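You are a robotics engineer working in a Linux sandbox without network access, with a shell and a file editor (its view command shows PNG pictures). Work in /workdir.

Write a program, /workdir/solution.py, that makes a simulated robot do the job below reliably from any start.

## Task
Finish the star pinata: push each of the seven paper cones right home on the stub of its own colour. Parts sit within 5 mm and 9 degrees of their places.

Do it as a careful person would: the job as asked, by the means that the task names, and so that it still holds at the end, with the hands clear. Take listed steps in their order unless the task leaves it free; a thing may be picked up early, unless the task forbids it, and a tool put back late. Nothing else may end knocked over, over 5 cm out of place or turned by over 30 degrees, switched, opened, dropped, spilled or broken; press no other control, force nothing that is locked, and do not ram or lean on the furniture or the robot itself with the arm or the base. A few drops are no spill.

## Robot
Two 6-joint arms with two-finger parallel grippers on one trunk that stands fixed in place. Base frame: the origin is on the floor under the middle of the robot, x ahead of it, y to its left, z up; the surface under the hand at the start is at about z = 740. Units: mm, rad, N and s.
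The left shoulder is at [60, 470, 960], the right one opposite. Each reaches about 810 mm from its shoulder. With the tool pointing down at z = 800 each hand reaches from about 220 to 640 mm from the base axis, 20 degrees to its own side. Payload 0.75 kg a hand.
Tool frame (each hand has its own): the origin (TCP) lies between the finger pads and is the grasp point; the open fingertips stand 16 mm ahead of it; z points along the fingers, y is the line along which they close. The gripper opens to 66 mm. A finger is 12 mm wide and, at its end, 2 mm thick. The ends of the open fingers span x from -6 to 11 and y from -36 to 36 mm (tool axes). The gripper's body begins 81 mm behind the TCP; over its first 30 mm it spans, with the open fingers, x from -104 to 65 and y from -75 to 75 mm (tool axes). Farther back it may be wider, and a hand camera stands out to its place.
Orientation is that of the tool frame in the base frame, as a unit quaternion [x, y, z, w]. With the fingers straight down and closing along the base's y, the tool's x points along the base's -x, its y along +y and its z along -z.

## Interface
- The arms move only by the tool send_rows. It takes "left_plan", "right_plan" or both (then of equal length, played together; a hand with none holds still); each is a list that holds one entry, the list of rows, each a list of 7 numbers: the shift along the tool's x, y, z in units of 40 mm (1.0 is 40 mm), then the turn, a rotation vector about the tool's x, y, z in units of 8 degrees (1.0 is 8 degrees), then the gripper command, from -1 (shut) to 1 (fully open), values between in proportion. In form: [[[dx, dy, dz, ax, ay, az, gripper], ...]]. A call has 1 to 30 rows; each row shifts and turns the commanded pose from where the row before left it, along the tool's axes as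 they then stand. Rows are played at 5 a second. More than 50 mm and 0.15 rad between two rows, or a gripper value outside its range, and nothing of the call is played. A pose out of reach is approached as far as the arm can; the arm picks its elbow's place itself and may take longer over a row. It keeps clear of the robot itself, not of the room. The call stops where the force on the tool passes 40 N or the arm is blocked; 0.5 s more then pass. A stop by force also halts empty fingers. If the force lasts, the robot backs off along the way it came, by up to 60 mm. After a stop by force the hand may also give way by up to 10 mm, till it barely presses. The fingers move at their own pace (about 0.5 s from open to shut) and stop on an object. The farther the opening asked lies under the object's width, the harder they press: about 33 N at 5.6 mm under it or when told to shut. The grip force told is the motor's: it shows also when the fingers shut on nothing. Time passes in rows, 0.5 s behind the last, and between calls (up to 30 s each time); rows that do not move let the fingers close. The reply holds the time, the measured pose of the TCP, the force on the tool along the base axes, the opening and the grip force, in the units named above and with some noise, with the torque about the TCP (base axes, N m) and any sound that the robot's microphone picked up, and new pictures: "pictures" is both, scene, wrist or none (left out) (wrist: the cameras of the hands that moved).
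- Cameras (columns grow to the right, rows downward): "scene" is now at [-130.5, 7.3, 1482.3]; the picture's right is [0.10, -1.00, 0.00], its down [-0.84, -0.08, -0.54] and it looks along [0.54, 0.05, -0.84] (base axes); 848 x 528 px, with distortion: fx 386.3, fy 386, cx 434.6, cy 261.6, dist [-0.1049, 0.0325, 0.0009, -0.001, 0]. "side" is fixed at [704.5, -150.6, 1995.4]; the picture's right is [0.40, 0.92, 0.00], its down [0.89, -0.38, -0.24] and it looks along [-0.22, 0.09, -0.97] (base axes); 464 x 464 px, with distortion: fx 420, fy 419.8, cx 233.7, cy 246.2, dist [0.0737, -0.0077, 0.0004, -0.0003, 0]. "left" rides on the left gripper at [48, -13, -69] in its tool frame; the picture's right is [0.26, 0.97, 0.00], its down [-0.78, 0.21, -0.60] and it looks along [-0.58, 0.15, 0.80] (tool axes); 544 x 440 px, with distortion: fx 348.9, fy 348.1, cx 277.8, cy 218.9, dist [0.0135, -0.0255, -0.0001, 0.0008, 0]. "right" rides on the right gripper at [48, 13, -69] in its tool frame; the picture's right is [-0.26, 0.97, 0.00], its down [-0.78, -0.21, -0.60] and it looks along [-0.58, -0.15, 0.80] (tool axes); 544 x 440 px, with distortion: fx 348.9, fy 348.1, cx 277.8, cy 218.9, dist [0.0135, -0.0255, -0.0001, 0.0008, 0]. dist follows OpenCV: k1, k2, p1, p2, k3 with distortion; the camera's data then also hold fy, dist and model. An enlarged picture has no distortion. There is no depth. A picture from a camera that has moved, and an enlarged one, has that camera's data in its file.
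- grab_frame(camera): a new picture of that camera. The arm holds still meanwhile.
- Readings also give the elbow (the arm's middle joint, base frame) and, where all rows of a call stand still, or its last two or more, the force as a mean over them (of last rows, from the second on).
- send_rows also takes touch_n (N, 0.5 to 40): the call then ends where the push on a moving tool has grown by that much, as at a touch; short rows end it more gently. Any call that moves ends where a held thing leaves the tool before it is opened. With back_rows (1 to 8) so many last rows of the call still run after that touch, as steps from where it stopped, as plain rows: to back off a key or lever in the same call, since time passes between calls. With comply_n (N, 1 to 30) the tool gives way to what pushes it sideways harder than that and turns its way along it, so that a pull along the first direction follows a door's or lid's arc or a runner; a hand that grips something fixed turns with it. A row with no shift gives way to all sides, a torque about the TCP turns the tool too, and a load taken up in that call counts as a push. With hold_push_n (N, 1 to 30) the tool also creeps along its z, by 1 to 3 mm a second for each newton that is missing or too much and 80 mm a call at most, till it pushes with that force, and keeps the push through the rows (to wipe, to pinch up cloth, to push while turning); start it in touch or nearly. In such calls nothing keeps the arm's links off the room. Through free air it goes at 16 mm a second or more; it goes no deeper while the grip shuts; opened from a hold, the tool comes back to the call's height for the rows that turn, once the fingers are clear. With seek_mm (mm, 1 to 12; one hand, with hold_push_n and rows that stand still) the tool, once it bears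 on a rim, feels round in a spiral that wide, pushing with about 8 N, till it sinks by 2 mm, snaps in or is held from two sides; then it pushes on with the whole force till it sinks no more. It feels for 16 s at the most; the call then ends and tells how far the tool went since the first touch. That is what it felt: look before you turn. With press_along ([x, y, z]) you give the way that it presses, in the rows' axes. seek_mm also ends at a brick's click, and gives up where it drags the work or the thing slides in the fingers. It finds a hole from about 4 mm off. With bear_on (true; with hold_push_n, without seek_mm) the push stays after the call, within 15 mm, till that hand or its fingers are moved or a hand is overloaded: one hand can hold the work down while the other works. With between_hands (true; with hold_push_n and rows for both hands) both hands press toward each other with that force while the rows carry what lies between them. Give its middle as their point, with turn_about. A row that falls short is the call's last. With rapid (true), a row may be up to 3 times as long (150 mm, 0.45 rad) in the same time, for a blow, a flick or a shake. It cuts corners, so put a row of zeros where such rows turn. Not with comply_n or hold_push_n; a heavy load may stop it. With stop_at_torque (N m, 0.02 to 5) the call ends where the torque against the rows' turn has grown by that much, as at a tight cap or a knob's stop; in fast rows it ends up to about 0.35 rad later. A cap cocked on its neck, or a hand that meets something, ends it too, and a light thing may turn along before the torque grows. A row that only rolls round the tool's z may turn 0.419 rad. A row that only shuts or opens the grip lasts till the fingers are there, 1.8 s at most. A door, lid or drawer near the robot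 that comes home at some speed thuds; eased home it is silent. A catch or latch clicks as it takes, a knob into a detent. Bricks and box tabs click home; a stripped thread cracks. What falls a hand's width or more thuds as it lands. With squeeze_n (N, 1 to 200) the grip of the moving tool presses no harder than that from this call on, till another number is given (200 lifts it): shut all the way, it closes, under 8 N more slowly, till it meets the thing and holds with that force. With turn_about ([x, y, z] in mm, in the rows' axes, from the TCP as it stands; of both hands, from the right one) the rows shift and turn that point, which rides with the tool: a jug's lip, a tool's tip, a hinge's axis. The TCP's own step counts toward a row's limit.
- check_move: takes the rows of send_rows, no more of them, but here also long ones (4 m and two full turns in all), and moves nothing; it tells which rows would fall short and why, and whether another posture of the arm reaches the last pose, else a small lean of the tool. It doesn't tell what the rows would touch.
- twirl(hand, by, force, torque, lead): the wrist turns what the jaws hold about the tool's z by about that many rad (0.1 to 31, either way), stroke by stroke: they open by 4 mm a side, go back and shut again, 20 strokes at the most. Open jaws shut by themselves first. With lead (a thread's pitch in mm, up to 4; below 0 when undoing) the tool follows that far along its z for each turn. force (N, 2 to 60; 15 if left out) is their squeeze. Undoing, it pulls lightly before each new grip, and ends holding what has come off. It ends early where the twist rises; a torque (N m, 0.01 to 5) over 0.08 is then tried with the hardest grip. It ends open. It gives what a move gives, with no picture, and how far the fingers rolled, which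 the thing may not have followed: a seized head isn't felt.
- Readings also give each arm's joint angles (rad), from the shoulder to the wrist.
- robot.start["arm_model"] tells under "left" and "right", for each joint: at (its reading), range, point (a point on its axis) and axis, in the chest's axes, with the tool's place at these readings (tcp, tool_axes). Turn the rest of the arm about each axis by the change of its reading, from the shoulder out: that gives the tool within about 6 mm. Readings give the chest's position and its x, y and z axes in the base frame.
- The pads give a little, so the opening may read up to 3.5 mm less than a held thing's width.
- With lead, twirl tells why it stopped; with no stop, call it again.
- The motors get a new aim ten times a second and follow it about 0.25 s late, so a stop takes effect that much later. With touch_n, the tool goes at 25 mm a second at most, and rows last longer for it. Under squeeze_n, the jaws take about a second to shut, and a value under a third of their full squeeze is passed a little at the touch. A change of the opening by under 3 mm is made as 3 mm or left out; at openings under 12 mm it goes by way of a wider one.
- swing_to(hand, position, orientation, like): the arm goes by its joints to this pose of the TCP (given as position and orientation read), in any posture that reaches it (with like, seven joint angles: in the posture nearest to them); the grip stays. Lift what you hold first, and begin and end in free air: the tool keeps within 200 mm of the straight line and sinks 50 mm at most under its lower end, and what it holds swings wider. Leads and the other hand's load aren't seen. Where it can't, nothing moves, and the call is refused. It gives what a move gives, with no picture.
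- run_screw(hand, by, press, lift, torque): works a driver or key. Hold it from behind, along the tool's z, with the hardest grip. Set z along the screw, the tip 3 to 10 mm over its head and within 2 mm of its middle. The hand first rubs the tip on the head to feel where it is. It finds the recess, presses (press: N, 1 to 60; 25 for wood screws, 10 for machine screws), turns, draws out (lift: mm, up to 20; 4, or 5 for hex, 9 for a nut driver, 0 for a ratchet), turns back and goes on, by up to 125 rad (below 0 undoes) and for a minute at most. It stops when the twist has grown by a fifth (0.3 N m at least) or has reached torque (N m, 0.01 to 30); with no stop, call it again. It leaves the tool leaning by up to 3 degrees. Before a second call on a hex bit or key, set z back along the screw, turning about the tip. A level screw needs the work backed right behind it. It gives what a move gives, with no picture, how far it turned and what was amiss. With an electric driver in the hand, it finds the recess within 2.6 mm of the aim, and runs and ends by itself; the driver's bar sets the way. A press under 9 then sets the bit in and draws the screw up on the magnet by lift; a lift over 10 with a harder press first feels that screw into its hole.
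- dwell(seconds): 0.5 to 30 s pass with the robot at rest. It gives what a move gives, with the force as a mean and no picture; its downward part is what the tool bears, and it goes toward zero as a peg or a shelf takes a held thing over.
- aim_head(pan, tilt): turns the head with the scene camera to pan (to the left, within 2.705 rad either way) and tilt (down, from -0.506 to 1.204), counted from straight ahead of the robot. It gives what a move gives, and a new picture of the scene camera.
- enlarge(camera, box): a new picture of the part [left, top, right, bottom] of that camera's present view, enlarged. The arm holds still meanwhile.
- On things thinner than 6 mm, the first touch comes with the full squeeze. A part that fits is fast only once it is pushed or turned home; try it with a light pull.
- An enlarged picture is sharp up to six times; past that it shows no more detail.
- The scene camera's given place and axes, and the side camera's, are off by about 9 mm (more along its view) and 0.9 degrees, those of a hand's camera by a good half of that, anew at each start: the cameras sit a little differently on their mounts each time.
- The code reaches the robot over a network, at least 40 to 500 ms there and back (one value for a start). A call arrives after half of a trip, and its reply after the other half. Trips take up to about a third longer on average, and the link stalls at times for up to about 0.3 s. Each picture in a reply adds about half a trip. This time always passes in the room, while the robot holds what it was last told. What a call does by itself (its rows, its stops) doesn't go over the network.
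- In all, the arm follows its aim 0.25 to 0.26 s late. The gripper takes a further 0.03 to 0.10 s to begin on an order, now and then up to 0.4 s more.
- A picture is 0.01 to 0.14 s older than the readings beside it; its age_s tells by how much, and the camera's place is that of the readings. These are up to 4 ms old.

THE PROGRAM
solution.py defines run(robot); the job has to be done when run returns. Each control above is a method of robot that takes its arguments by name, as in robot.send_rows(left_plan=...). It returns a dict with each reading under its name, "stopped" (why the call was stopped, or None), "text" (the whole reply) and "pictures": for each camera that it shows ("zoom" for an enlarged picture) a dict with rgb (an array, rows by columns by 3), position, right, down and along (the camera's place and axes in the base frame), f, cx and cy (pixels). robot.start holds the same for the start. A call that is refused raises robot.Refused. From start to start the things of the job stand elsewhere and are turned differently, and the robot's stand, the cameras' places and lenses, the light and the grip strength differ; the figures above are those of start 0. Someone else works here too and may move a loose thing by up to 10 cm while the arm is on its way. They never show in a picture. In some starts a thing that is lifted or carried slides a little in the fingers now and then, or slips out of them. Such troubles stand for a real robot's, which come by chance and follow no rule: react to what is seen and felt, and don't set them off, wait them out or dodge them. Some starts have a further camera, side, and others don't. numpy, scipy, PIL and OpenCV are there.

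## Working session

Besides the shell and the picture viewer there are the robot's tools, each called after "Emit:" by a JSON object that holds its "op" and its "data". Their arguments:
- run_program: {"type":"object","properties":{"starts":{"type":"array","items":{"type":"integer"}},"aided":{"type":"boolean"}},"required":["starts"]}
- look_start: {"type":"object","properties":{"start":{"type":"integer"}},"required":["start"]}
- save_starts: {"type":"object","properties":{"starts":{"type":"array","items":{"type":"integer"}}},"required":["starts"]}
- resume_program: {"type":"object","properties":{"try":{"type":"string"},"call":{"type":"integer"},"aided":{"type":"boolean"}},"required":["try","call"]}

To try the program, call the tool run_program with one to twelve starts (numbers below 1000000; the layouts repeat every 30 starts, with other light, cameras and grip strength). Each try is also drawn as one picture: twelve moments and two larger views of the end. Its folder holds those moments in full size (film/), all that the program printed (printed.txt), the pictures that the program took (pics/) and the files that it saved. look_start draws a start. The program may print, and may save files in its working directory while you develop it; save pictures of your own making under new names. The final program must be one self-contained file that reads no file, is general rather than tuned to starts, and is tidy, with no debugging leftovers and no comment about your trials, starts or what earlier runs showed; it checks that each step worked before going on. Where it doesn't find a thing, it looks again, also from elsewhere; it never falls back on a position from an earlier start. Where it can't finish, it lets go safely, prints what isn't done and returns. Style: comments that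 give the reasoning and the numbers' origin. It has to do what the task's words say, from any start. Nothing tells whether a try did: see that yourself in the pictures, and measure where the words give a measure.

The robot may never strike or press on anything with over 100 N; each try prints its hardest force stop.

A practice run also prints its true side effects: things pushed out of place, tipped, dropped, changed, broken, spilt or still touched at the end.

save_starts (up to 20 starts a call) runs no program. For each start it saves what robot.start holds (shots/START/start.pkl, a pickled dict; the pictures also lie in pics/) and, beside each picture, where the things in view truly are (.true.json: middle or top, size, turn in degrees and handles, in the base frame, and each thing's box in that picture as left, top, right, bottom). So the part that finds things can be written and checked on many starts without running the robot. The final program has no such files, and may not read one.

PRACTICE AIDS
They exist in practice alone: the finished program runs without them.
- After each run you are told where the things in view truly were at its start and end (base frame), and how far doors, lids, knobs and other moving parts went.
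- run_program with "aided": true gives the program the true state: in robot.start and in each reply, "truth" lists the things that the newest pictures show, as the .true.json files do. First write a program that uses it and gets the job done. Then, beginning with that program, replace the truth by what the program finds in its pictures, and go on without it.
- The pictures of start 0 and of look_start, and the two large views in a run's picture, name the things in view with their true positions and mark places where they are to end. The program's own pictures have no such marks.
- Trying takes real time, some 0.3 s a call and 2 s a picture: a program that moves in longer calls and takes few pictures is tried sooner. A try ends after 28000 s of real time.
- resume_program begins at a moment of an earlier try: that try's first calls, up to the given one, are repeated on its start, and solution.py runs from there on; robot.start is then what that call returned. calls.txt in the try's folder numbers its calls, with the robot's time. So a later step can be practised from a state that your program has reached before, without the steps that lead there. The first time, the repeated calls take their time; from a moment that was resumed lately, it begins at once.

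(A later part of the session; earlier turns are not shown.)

```bash
cd /workdir && cat -n src/p5_job.py | sed -n 311,610p
```

```text
   311	            closer = self.see_cone(arm, view, colour, seen, doubt) if colour else self.see_ball(arm, view, seen, doubt)
   312	            if closer is None or distance(closer, seen) > 2 * doubt + 4:
   313	                raise Trouble(f"the {name_of(colour)} is no longer before the hand")
   314	            seen = closer
   315	            arm.way_out = drawn_back(seen @ spin, 1) @ plan.grip
   316	        arm.settle(seen @ spin @ plan.grip, 1.6, 6)
   317	        if distance(arm.hand, seen @ spin @ plan.grip) > 5:
   318	            raise Trouble(f"the {arm.name} arm falls short")
   319	        return seen @ spin
   320	
   321	    def grasp(self, plan, colour):
   322	        arm, standing = plan.arm, colour in self.layout.seated or upright(self.layout.loose[colour])
   323	        frame = self.reach(plan, colour)
   324	        gap = arm.grip(0, squeeze_n=CONE_SQUEEZE)
   325	        if not 18 < gap < 50:
   326	            raise Trouble(f"the fingers have closed to {gap} mm, not on the {colour} cone")
   327	        arm.held = inv(plan.grip)
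   328	        self.carried, self.tries = Carried(colour, standing, plan.grip), 0
   329	        self.layout.loose.pop(colour, None)
   330	        self.layout.seated.pop(colour, None)
   331	        return frame
   332	
   333	    def take(self, plan, colour):
   334	        arm = plan.arm
   335	        arm.way_out = shifted(self.grasp(plan, colour), LIFT * UP) @ plan.grip
   336	        self.withdraw(arm)
   337	        self.see_held(arm)
   338	
   339	    def put_down(self, arm, spots):
   340	        colour, standing, grip = self.carried
   341	        grip = inv(arm.held) if grip is None else grip
   342	        plan = plan_leave(arm, self.layout, colour, grip, standing, spots)
   343	        if plan is None:
   344	            raise Trouble(f"there is no room to put down the {colour} cone")
   345	        above = shifted(plan.frame, LIFT * UP) @ grip
   346	        self.go(arm, nearest(arm.postures(above), plan.joints))
   347	        self.see_held(arm, must=False)
   348	        # However it sits in the fingers, the cone comes down until its lowest point is on the table.
   349	        lowest = np.vstack(cone_solids(plan.frame @ grip @ arm.held))[:, 2].min()
   350	        frame = shifted(plan.frame, max(TABLE - lowest, -2) * UP)
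   351	        arm.way_out = above
   352	        arm.settle(shifted(frame, 12 * UP) @ grip, 3)
   353	        arm.line([shifted(frame, -2 * UP) @ grip], 3)
   354	        arm.way_out = drawn_back(frame, 1) @ grip
   355	        arm.held = self.carried = None
   356	        self.withdraw(arm)
   357	        self.layout.loose[colour] = plan.frame
   358	
   359	    def put_on(self, plan):
   360	        """Brings the carried cone before its stub and slides it on. The plan's frame is the seat's."""
   361	        arm, colour = plan.arm, self.carried.colour
   362	        seat = inv(self.layout.ball) @ plan.frame
   363	
   364	        def hand_at(offset):
   365	            return ball @ seat @ pose(place=offset) @ inv(arm.held)
   366	
   367	        ball = self.look_ahead(arm, None, self.layout.ball, plan.joints)
   368	        aside = plan_vantage(arm, self.layout, plan)
   369	        self.go(arm, nearest(arm.postures(hand_at(aside)), plan.joints))
   370	        looks = 0
   371	        for offset, doubt in ((aside, 6), (STAND_OFF * UP, 3), ((OVERLAP + 11) * UP, 2)):
   372	            arm.settle(hand_at(offset), 3, 8)
   373	            closer = self.see_ball(arm, self.see_held(arm), ball, doubt if looks else 6)
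   374	            if closer is not None:
   375	                ball, looks = closer, looks + 1
   376	            arm.way_out = hand_at(STAND_OFF * UP)
   377	        if not looks:
   378	            raise Trouble(f"the {colour} stub is not before the cone")
   379	        arm.steady(hand_at((OVERLAP + 3) * UP), ball @ seat)
   380	        self.push_home(arm, ball, seat)
   381	
   382	    def work_along(self, arm, ball, seat, way):
   383	        """Works the carried cone onto its stub (way -1) or off it (1), as far as it will go.
   384	
   385	        There is 1 mm of play; a cone that is farther off binds, and is worked loose by circling.
   386	        The ball slides at 7 N and the arm yields by 1.3 mm for each newton, so no push is aimed
   387	        more than 6 mm ahead of the cone. Gives the ball's pose and the gap at the cone's mouth.
   388	        """
   389	        line, trim, best, stalls = None, np.zeros(2), -way * np.inf, 0
   390	        while True:
   391	            closer = self.see_ball(arm, self.see_held(arm, True, False), ball, 1.5)
   392	            ball = ball if closer is None else closer
   393	            cone = inv(ball @ seat) @ arm.hand @ arm.held
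   394	            log("push", arm, self.carried.colour, cone, trim)
   395	            gap, tilt = cone[2, 3], cone[0, 2]
   396	            best, stalls = (gap, 0) if way * (gap - best) > 1 else (best, stalls + 1)
   397	            if way > 0:
   398	                done = gap > OVERLAP + 3
   399	            else:
   400	                askew = angle_between(cone[:3, 2], UP) > 10 * DEG or np.linalg.norm(cone[:2, 3]) > 7
   401	                done = askew or stalls and gap < 2.5 or gap < (-3 if closer is None else 0.6)
   402	            if done or stalls > 3:
   403	                return ball, gap
   404	            # Under load the arm bends in ways that its readings miss, and the ball seems to move.
   405	            # So the line is taken from the pictures only while the cone is still free.
   406	            free = gap > OVERLAP - 3 and not stalls
   407	            if line is None or free:
   408	                line = ball @ seat
   409	            if free:
   410	                lag = twist(arm.hand, arm.frames(arm.goal)[2])[:3] @ line[:3, :2]
   411	                trim += 0.5 * (lag - trim)
   412	            else:
   413	                # A cone that rubs on the stub pivots in the fingers, toward the side the hand is off.
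   414	                trim[0] = np.clip(trim[0] - 20 * (tilt - np.clip(tilt, -DEG, DEG)), -5, 5)
   415	            # The stub's and the cone's chamfers meet over the first 10 mm, where it binds easily.
   416	            lead = 4 if gap > OVERLAP - 10 else 6 if way > 0 else min(6, gap + 4.5)
   417	            depth = (inv(line) @ arm.hand @ arm.held)[2, 3] + way * lead
   418	            arm.way_out = line @ along(STAND_OFF) @ inv(arm.held)
   419	            arm.worm(line @ pose(place=[*trim, depth]) @ inv(arm.held), line, 1.5 + 0.7 * stalls)
   420	
   421	    def push_home(self, arm, ball, seat):
   422	        """Pushes the carried cone along its stub until it rests on the rosette, and lets go.
   423	
   424	        A cone that sticks early is taken off again. Gives the gap at its mouth.
   425	        """
   426	        colour = self.carried.colour
   427	        ball, gap = self.work_along(arm, ball, seat, -1)
   428	        if gap > STAYS_ON:
   429	            ball, gap = self.work_along(arm, ball, seat, 1)
   430	        if gap > OVERLAP - 8:
   431	            raise Trouble(f"the {colour} cone does not go on its stub")
   432	        arm.way_out = drawn_back(arm.hand @ arm.held, 1) @ inv(arm.held)
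   433	        arm.held = self.carried = None
   434	        self.layout.seated[colour] = along(SEAT + max(gap, 0))
   435	        self.withdraw(arm)
   436	        return gap
   437	
   438	    def push_again(self, plan, colour):
   439	        rest, seat = self.layout.seated[colour], inv(self.layout.ball) @ plan.frame
   440	        frame = self.grasp(plan, colour)
   441	        if self.push_home(plan.arm, frame @ along(SEAT - rest[2, 3]) @ inv(seat), seat) < 2.5:
   442	            self.confirmed.add(colour)
   443	
   444	    def move_ball(self, plan, path):
   445	        """Takes the ball by a stub, and slides and turns it along a path."""
   446	        arm = plan.arm
   447	        frame = self.reach(plan, None)
   448	        gap = arm.grip(0, squeeze_n=BALL_SQUEEZE)
   449	        if not 24 < gap < 38:
   450	            raise Trouble(f"the fingers have closed to {gap} mm, not on the stub")
   451	        hands = frame @ inv(plan.frame) @ path @ inv(path[0]) @ plan.frame @ plan.grip
   452	        slide, rest = np.split(shifted(hands, BALL_EASE * UP), [SLIDE_STEPS + 1])
   453	        try:
   454	            if distance(slide[0], slide[-1]) > 1:
   455	                # The soft arm has to be led ahead of the ball, and is then eased back to it.
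   456	                arm.line(slide, 6)
   457	                log("carry", arm)
   458	                way = unit((slide[-1] - slide[0])[:3, 3])
   459	                lag = np.clip((slide[-1] - arm.hand)[:3, 3] @ way, 0, 30)
   460	                arm.line([shifted(slide[-1], lag * way), slide[-1]], 4)
   461	                log("carry", arm)
   462	            arm.line([slide[-1], *rest, hands[-1]], 6)
   463	            log("carry", arm)
   464	        finally:
   465	            reached = int(np.argmin(np.linalg.norm(twist(hands, arm.hand) * [1, 1, 1, 100, 100, 100], axis=1)))
   466	            self.layout.ball = path[reached]
   467	            arm.way_out = drawn_back(arm.hand @ inv(plan.grip), 1) @ plan.grip
   468	        self.withdraw(arm)
   469	
   470	    # -- Deciding ------------------------------------------------------------------------------
   471	
   472	    def deliver(self, arm):
   473	        """Puts on the carried cone or, if that cannot be done as it is held, puts it down."""
   474	        colour, _, grip = self.carried
   475	        self.tries += 1
   476	        if self.tries <= 3 and (grip is CONE_GRIP or grip is LYING_GRIPS[0]):
   477	            slid = twist(inv(grip), arm.held)
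   478	            plan = plan_put(arm, self.layout, colour, inv(arm.held))
   479	            if plan.mark > 0 and np.linalg.norm(slid[:3]) < 10 and np.linalg.norm(slid[3:]) < 15 * DEG:
   480	                self.put_on(plan)
   481	                self.ball_placed = False
   482	                self.vary(0)
   483	                return
   484	        self.put_down(arm, self.spots)
   485	
   486	    def vary(self, whim):
   487	        for arm in self.arms:
   488	            arm.whim = min(whim, 8)
   489	
   490	    def missing(self):
   491	        present = [*self.layout.loose, *self.layout.seated, *(self.carried[:1] if self.carried else ())]
   492	        return [colour for colour in ORDER if colour not in present]
   493	
   494	    def step(self):
   495	        """Does the next thing. Tells whether there was any."""
   496	        for arm in self.arms:
   497	            if arm.held is not None:
   498	                self.deliver(arm)
   499	                return True
   500	        self.search(self.missing())
   501	        if not self.layout.pending():
   502	            return False
   503	        for arm in self.arms:
   504	            if len(arm.sightings) < 2:
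   505	                self.calibrate(arm)
   506	                return True
   507	        arms, layout = self.arms, self.layout
   508	        if self.bring_ball():
   509	            return True
   510	        colour, plan = next_cone(arms, layout)
   511	        if TOP not in layout.seated and (plan is None or not self.ball_placed and (plan.mark < GOOD or not layout.seated)):
   512	            if self.aim_ball(False):
   513	                return True
   514	        if plan is not None:
   515	            self.fit_on(plan, colour)
   516	            return True
   517	        colour, plan, spots = plan_shift(arms, layout, self.spots, self.shifted)
   518	        if plan is not None:
   519	            log("plan", "shift " + colour, plan)
   520	            self.take(plan, colour)
   521	            self.shifted.append(colour)
   522	            self.put_down(plan.arm, spots)
   523	            return True
   524	        if TOP not in layout.seated and self.aim_ball(True):
   525	            return True
   526	        # With no way on, the head may have misjudged how a cone rests.
   527	        found = self.search(list(layout.loose))
   528	        self.in_vain += layout.loose
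   529	        if found:
   530	            return True
   531	        # The top stub was kept bare as the ball's handle, which is of no more use.
   532	        plan = plan_cone(arms, layout, TOP) if TOP in layout.pending() else None
   533	        if plan is not None:
   534	            self.fit_on(plan, TOP)
   535	        return plan is not None
   536	
   537	    def fit_on(self, plan, colour):
   538	        log("plan", colour, plan)
   539	        if colour in self.layout.seated:
   540	            self.push_again(plan, colour)
   541	        else:
   542	            self.take(plan, colour)
   543	            self.deliver(plan.arm)
   544	
   545	    def aim_ball(self, thorough):
   546	        """Chooses a better pose for the ball and sets out for it. Tells whether there was one."""
   547	        self.target, self.strokes = plan_ball(self.arms, self.layout, self.spots, thorough), 0
   548	        return self.bring_ball()
   549	
   550	    def bring_ball(self):
   551	        """Moves the ball toward its target. Tells whether there was a move to make."""
   552	        arms, layout, target = self.arms, self.layout, self.target
   553	        stroke = None
   554	        if target is not None and self.strokes < 8 and not ball_there(layout.ball, target):
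   555	            near = self.strokes and distance(layout.ball, target) < 40 and abs(turn_to(layout.ball, target)) < 15 * DEG
   556	            if not near or worth(arms, layout, True) < worth(arms, layout.copy(target), True) - 8:
   557	                stroke = plan_stroke(arms, layout, self.spots, target)
   558	        if stroke is None:
   559	            self.target = None
   560	            return False
   561	        log("stroke", self.target, *stroke)
   562	        self.strokes += 1
   563	        self.ball_placed = True
   564	        self.confirmed.clear()
   565	        self.move_ball(*stroke)
   566	        return True
   567	
   568	    def prepare(self):
   569	        """Parks the arms, finds how the hands' cameras are mounted, and turns the head."""
   570	        self.park()
   571	        for arm in self.arms:
   572	            pictures = [self.link.robot.start["pictures"][arm.name], self.link.picture(arm.name)]
   573	            arm.mount = shifted(arm.mount, search_camera_shift(pictures, arm.mount))
   574	        self.turn_head()
   575	        self.prepared = True
   576	
   577	    def advance(self):
   578	        """Looks at the table and does the next thing. Tells whether there was any."""
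   579	        if not self.prepared:
   580	            self.prepare()
   581	        self.survey()
   582	        return self.step()
   583	
   584	    def clear_away(self):
   585	        """Gets the hands clear and puts down a cone that is still carried. Tells whether one was."""
   586	        self.park()
   587	        holding = [arm for arm in self.arms if arm.held is not None]
   588	        for arm in holding:
   589	            self.put_down(arm, self.spots)
   590	        return bool(holding)
   591	
   592	    def repeat(self, action, rounds):
   593	        """Repeats an action until it has nothing more to do, and goes on after a mishap."""
   594	        for _ in range(rounds):
   595	            try:
   596	                if not action():
   597	                    break
   598	            except Trouble as trouble:
   599	                print(f"Trouble: {trouble}.")
   600	                self.vary(self.arms[0].whim + 2)
   601	
   602	
   603	def run(robot):
   604	    job = Job(robot)
   605	    job.repeat(job.advance, STEPS)
   606	    job.repeat(job.clear_away, 5)
   607	    undone = ", ".join(colour for colour in ORDER
   608	                       if colour not in job.layout.seated or colour in job.layout.pending())
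   609	    print(f"Not done: these cones are not home: {undone}." if undone else "All cones are home.")
```

```bash
cd /workdir && rm -rf dev/src_024b && cp -r src dev/src_024b && awk 'length>100 {print FILENAME":"FNR": "$0}' src/*.py; cat dev/ed.py; cat dev/t_job.py; python3 -m pyflakes --version; nproc
```

```text
src/p1_base.py:70: BALL_PROFILE = [(-64.0, 17.0), (-47.0, 47.0), (-17.0, 64.0), (17.0, 64.0), (47.0, 47.0), (64.0, 17.0)]
src/p2_see.py:92:                     cv2.polylines(mask, [hull], True, 1, int(2 * margin * self.scale(points).min()) + 1)
src/p2_see.py:101:     return [round_solid(cone, profile) for cone in cones for profile in (CONE_PROFILE, TASSEL_PROFILE)]
src/p2_see.py:189:                            cv2.INTER_LINEAR, borderMode=cv2.BORDER_REPLICATE) for k in (-1, 0, 1)) / 3
src/p2_see.py:198:     score += np.tanh(step / 4) * np.interp(np.maximum(deep, inner), [0, 0.5], [0.1, 0.7]) * (1 - 0.7 * outer)
src/p2_see.py:236:             normals = unit((own.project(points + 0.01 * tangents) - pixels)[:, ::-1] * [-1, 1] + 1e-12)
src/p2_see.py:326:         return cv2.morphologyEx(mask, cv2.MORPH_CLOSE, np.ones((int(width * scale / 2) * 2 + 3,) * 2))
src/p2_see.py:441:         shifts = shift + np.stack(np.meshgrid(grid, grid, 2 * grid), -1).reshape(-1, 3) @ mount[:3, :3].T
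src/p2_see.py:446:         outer, inner = (map_coordinates(image, (pixels + k * normals).T[::-1], order=1, mode="nearest")
src/p3_arm.py:11: FRICTION = np.array([0.12, 0.55, 0.33, 0.15, 0.2, 0.2]) * DEG   # the least that each joint trails by
src/p3_arm.py:43:                      np.stack([waist, shoulder, elbow, wrap(roll + np.pi), -pitch, wrap(spin + np.pi)], -1)])
src/p3_arm.py:72:     """Rows' worth of joints from one set to another, slower at both ends so that nothing is jolted."""
src/p3_arm.py:121:         self.rest = nearest(self.postures(pose(about(1, np.pi), [360, 560 * self.side, 1100])), [0, 0, 1.5, 0, 1.5, 0])
src/p3_arm.py:125:         self.planes = []                 # the y of held cones' axes and mouths, as the camera tells them
src/p3_arm.py:156:         return elbow @ base[:3, :3].T + base[:3, 3], wrist @ base[:3, :3].T + base[:3, 3], base @ tool
src/p3_arm.py:170:         """Notes where the ball shows and where it is known to be; gives the first as it now seems."""
src/p3_arm.py:191:             miss = twist(places, self.frames(joints, scaled * ERROR_SCALE)[2] @ offsets) / SIGHTING_NOISE
src/p3_arm.py:198:         """A joint that turns back stays put until its aim has crossed the friction: lead by that."""
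src/p3_arm.py:214:             self.move("send_rows", **{f"{self.name}_plan": [rows[first:first + 30].tolist()]}, **options)
src/p3_arm.py:224:         """Rows are steps from the robot's aim, which it does not tell; naming a pose sets that aim."""
src/p3_arm.py:233:         path = [step for start, end in zip([self.goal, *corners], corners) for step in eased_steps(start, end)]
src/p3_arm.py:251:         """The soft joints come to rest short of where they are wanted; aiming farther makes that up."""
src/p3_arm.py:283:         """Settles on a pose near by with circling, which leaves no joint leaning on its friction."""
src/p4_plan.py:110:     spare = np.minimum(joints - LOWEST, HIGHEST - joints) * [100, 160, 100, 100, 100, 100] - [5, 0, 5, 5, 5, 5]
src/p4_plan.py:125:     marks[worth] = np.minimum(marks[worth], room.clearance(arm_beads(arm, joints[worth], opening, load)))
src/p4_plan.py:149:         wanted = np.minimum(np.minimum(gaps[0] + gone / 5, gaps[-1] + (gone[-1] - gone) / 5) - 3, 35)
src/p4_plan.py:179:                # Leaning sideways reaches 70 mm farther; the lower finger then just clears the table.
src/p4_plan.py:189: SLIDE_STEPS = 12                            # a ball's path has so many for the slide, then for the turn
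src/p4_plan.py:209:     wrist, way = np.unravel_index(np.argmax(np.where(worst > LEAST, liking + 99, worst)), worst.shape)
src/p4_plan.py:227:     return best_plan(arm, frames, grip, *rate(arm, np.stack(ways, 1) @ grip, layout.room(cone=colour),
src/p4_plan.py:261:             if cdist((cone @ along(90))[None, :2, 3], spots).min() < 20:       # its tip, too, is over the table
src/p4_plan.py:267:     return max((plan for plan in plans if plan.mark >= LEAST), key=lambda plan: plan.mark, default=None)
src/p4_plan.py:285:         for take in sorted(plan_takes(arms, layout, colour), key=lambda plan: -min(plan.mark, GOOD)):
src/p4_plan.py:297:     return best_plan(arm, frames, grip, *rate(arm, np.stack(ways, 1) @ grip, layout.room(colour, colour)))
src/p4_plan.py:310:         if marks[np.argmin(np.abs(joints[:, 0, -1] - plan.joints).sum(1))].min() > min(plan.mark - 2, 8):
src/p4_plan.py:326:     return max((plan for plan in plans if plan.mark >= LEAST), key=lambda plan: plan.mark, default=None)
src/p4_plan.py:345:     """Joints, close to the given ones, from which the hand's camera sees a point from a safe way off."""
src/p4_plan.py:357:     liking = np.minimum(gaps, 55) + np.minimum(marks, 15) - np.linalg.norm((joints - near) * LEVERS, axis=1) / 12
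src/p4_plan.py:378:         leads = {colour: (ball @ stub_frame(colour))[:3, 2] @ way for colour in RING if colour not in layout.seated}
src/p4_plan.py:379:         stubs += [colour for colour in sorted(leads, key=leads.get, reverse=True) if leads[colour] > 0.2]
src/p4_plan.py:380:     return next(filter(None, (stroke_by(stub, arms, layout, spots, target) for stub in stubs)), None)
src/p4_plan.py:391:     frames = spun(ball @ stub_frame(stub), np.arange(0, 360, 10) if on_top else np.arange(-60, 61, 15))
src/p4_plan.py:406:     ways = np.concatenate([drawn_back(frames, 1)[:, None], drawn_back(frames, 0.5)[:, None], carried], 1)
src/p4_plan.py:414:         marks[..., :3] = np.minimum(marks[..., :3], rate(arm, ways[:, :3] @ grip, layout.room(stub=stub))[1] + 5)
src/p4_plan.py:482:         if gain > 0 and not ball_there(layout.ball, target) and arrives(arms, layout, spots, target):
src/p5_job.py:30:         self.carried = None          # the colour in a hand, whether it is held to stand, and the grip
src/p5_job.py:42:         others = [arm_beads(other, other.joints, OPEN, held_beads(other)) for other in self.arms if other is not arm]
src/p5_job.py:180:             ball, share = fit_outline(view, shape, guess, [doubt] * 3 + [0.35 * doubt] * 3, search, hidden, ball)
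src/p5_job.py:187:         cone, share = fit_outline(view, cone_shape(colour, colour in self.layout.seated, screen), guess,
src/p5_job.py:188:                                   [doubt] * 3 + [0.3 * doubt] * 3, 1.5 * doubt, self.hidden_from(arm, view))
src/p5_job.py:195:         Unless it is forced, it only slides and pivots in the plane between them. The first few looks
src/p5_job.py:213:             cone, share = fit(with_y_toward(pose(unit(guess[:3, :3].T).T, guess[:3, 3]), [0, 1, 0]), 0.2)
src/p5_job.py:268:         """The hands look over the table for cones, from place to place. Tells whether one was found."""
src/p5_job.py:311:             closer = self.see_cone(arm, view, colour, seen, doubt) if colour else self.see_ball(arm, view, seen, doubt)
src/p5_job.py:348:         # However it sits in the fingers, the cone comes down until its lowest point is on the table.
src/p5_job.py:360:         """Brings the carried cone before its stub and slides it on. The plan's frame is the seat's."""
src/p5_job.py:413:                 # A cone that rubs on the stub pivots in the fingers, toward the side the hand is off.
src/p5_job.py:465:             reached = int(np.argmin(np.linalg.norm(twist(hands, arm.hand) * [1, 1, 1, 100, 100, 100], axis=1)))
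src/p5_job.py:479:             if plan.mark > 0 and np.linalg.norm(slid[:3]) < 10 and np.linalg.norm(slid[3:]) < 15 * DEG:
src/p5_job.py:491:         present = [*self.layout.loose, *self.layout.seated, *(self.carried[:1] if self.carried else ())]
src/p5_job.py:511:         if TOP not in layout.seated and (plan is None or not self.ball_placed and (plan.mark < GOOD or not layout.seated)):
src/p5_job.py:555:             near = self.strokes and distance(layout.ball, target) < 40 and abs(turn_to(layout.ball, target)) < 15 * DEG
src/p5_job.py:585:         """Gets the hands clear and puts down a cone that is still carried. Tells whether one was."""
def sub(f,a,b):
    f='/workdir/src/'+f;s=open(f).read();assert s.count(a)==1,(f,s.count(a),a);open(f,'w').write(s.replace(a,b))
def cut(f,a,z,b):
    "replace from a up to (not including) z"
    f='/workdir/src/'+f;s=open(f).read();assert s.count(a)==1,(f,s.count(a),a);i=s.index(a);j=s.index(z,i+1) if z else len(s);open(f,'w').write(s[:i]+b+s[j:])
P1,P2,P3,P4,P5='p1_base.py','p2_see.py','p3_arm.py','p4_plan.py','p5_job.py'
# the real Job.step with the moves stubbed out
import os;os.environ['OMP_NUM_THREADS']='1'
import sys,pickle,json,time,glob
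exec(''.join(open(f).read() for f in sorted(glob.glob('/workdir/src/p[1-5]*.py'))))
np.set_printoptions(precision=0,suppress=True,linewidth=200)
names='pink yellow green orange blue purple red'.split()
def log(*a):pass
class R: pass
class Sim(Job):
    def __init__(self,s):
        r=R();r.start=pickle.load(open(f'/workdir/shots/{s}/start.pkl','rb'));Job.__init__(self,r)
        T=json.load(open(f'/workdir/shots/{s}/pics/000_side.true.json'))['things']
        C=[t for t in T if t['name']=='paper cone'];tb=T[0];p=r.start['pictures']['scene']
        self.layout=Layout(ball_pose(*tb['centre'][:2],(tb['yaw']+180)*DEG),{n:pose(place=t['centre'][:2]+[TABLE]) for n,t in zip(names,C)},leaflet=search_leaflet(View(p,given_camera(p)),0))
        for a in self.arms:a.sightings=[0,0]
        self.o='';self.takes=0;self.event=None
    def survey(self):
        L=self.layout;self.feet+=[c[:2,3] for c in L.loose.values()]+[L.ball[:2,3]+[-40,y] for y in (-40,40)];self.spots=table_spots(np.array(self.feet))
    def search(self,c):return False
    def take(self,plan,colour):
        self.o+=f" {colour[:2]}{plan.arm.name[0].upper()}{plan.mark:.0f}";self.takes+=1
        cone=self.layout.loose.pop(colour)
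        if self.event:self.event(self,colour,cone)
        plan.arm.held=inv(plan.grip);self.carried=Carried(colour,upright(cone),plan.grip);self.tries=0
    def put_on(self,plan):
        self.layout.seated[self.carried.colour]=along(SEAT);plan.arm.held=self.carried=None
    def put_down(self,arm,spots):
        c,st,g=self.carried;p=plan_leave(arm,self.layout,c,g,st,spots)
        if p is None:raise Trouble('no room')
        self.layout.loose[c]=p.frame;arm.held=self.carried=None;self.o+=f'>{p.frame[:2,3]}'
    def move_ball(self,plan,path):
        self.layout.ball=path[-1];self.o+=f' |{plan.arm.name[0]}{path[-1][:2,3]}{yaw_of(path[-1])/DEG:.0f}'
    def all(self):
        for k in range(40):
            try:
                self.survey()
                if not self.step():break
            except Trouble as t:self.o+=f' !{t}'
        else:self.o+=' LOOP'
        if self.layout.pending():self.o+=' STUCK '+str({c:round(ease_of_taking(self.arms,self.layout,c)) for c in self.layout.pending()})
        return self.o
def case(a):
    kind,s=a;J=Sim(s%30);rng=np.random.default_rng(s);when=rng.integers(1,8);t0=time.time()
    def event(J,c,cone):
        if J.takes!=when:return
        lay=J.layout;others=lay.room()
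        if kind=='ball':
            lay.loose[c]=cone
            for _ in range(100):
                a=rng.uniform(0,6.3);new=shifted(lay.ball,rng.uniform(40,100)*np.array([np.cos(a),np.sin(a),0]))
                if lay.room(star=False).clearance(placed(new,lay.star_beads()))>10 and new[0,3]>310:lay.ball=new;break
            raise Trouble(f'[ball {new[:2,3]}]')
        for _ in range(100):
            if kind=='move':
                a=rng.uniform(0,6.3);new=shifted(cone,rng.uniform(40,100)*np.array([np.cos(a),np.sin(a),0]))
            else:
                k=rng.uniform();new=resting_cone(cone[:2,3]*k+lay.ball[:2,3]*(1-k)+rng.normal(size=2)*50,rng.uniform(0,6.3))
            if others.clearance(placed(new,CONE_BEADS))>(15 if kind=='move' else 0) and new[0,3]>280:break
        lay.loose[c]=new;raise Trouble(f'[{new[:2,3]} {np.arctan2(new[1,2],new[0,2])/DEG:.0f}]')
    if kind!='plain':J.event=event
    return f'{s} {J.all()} {time.time()-t0:.0f}s'
if __name__=='__main__':
    from multiprocessing import Pool
    with Pool(2) as p:
        for o in p.imap(case,[(sys.argv[1],int(s)) for s in sys.argv[2:]]):print(o,flush=True)
2
python3.13: No module named pyflakes
```

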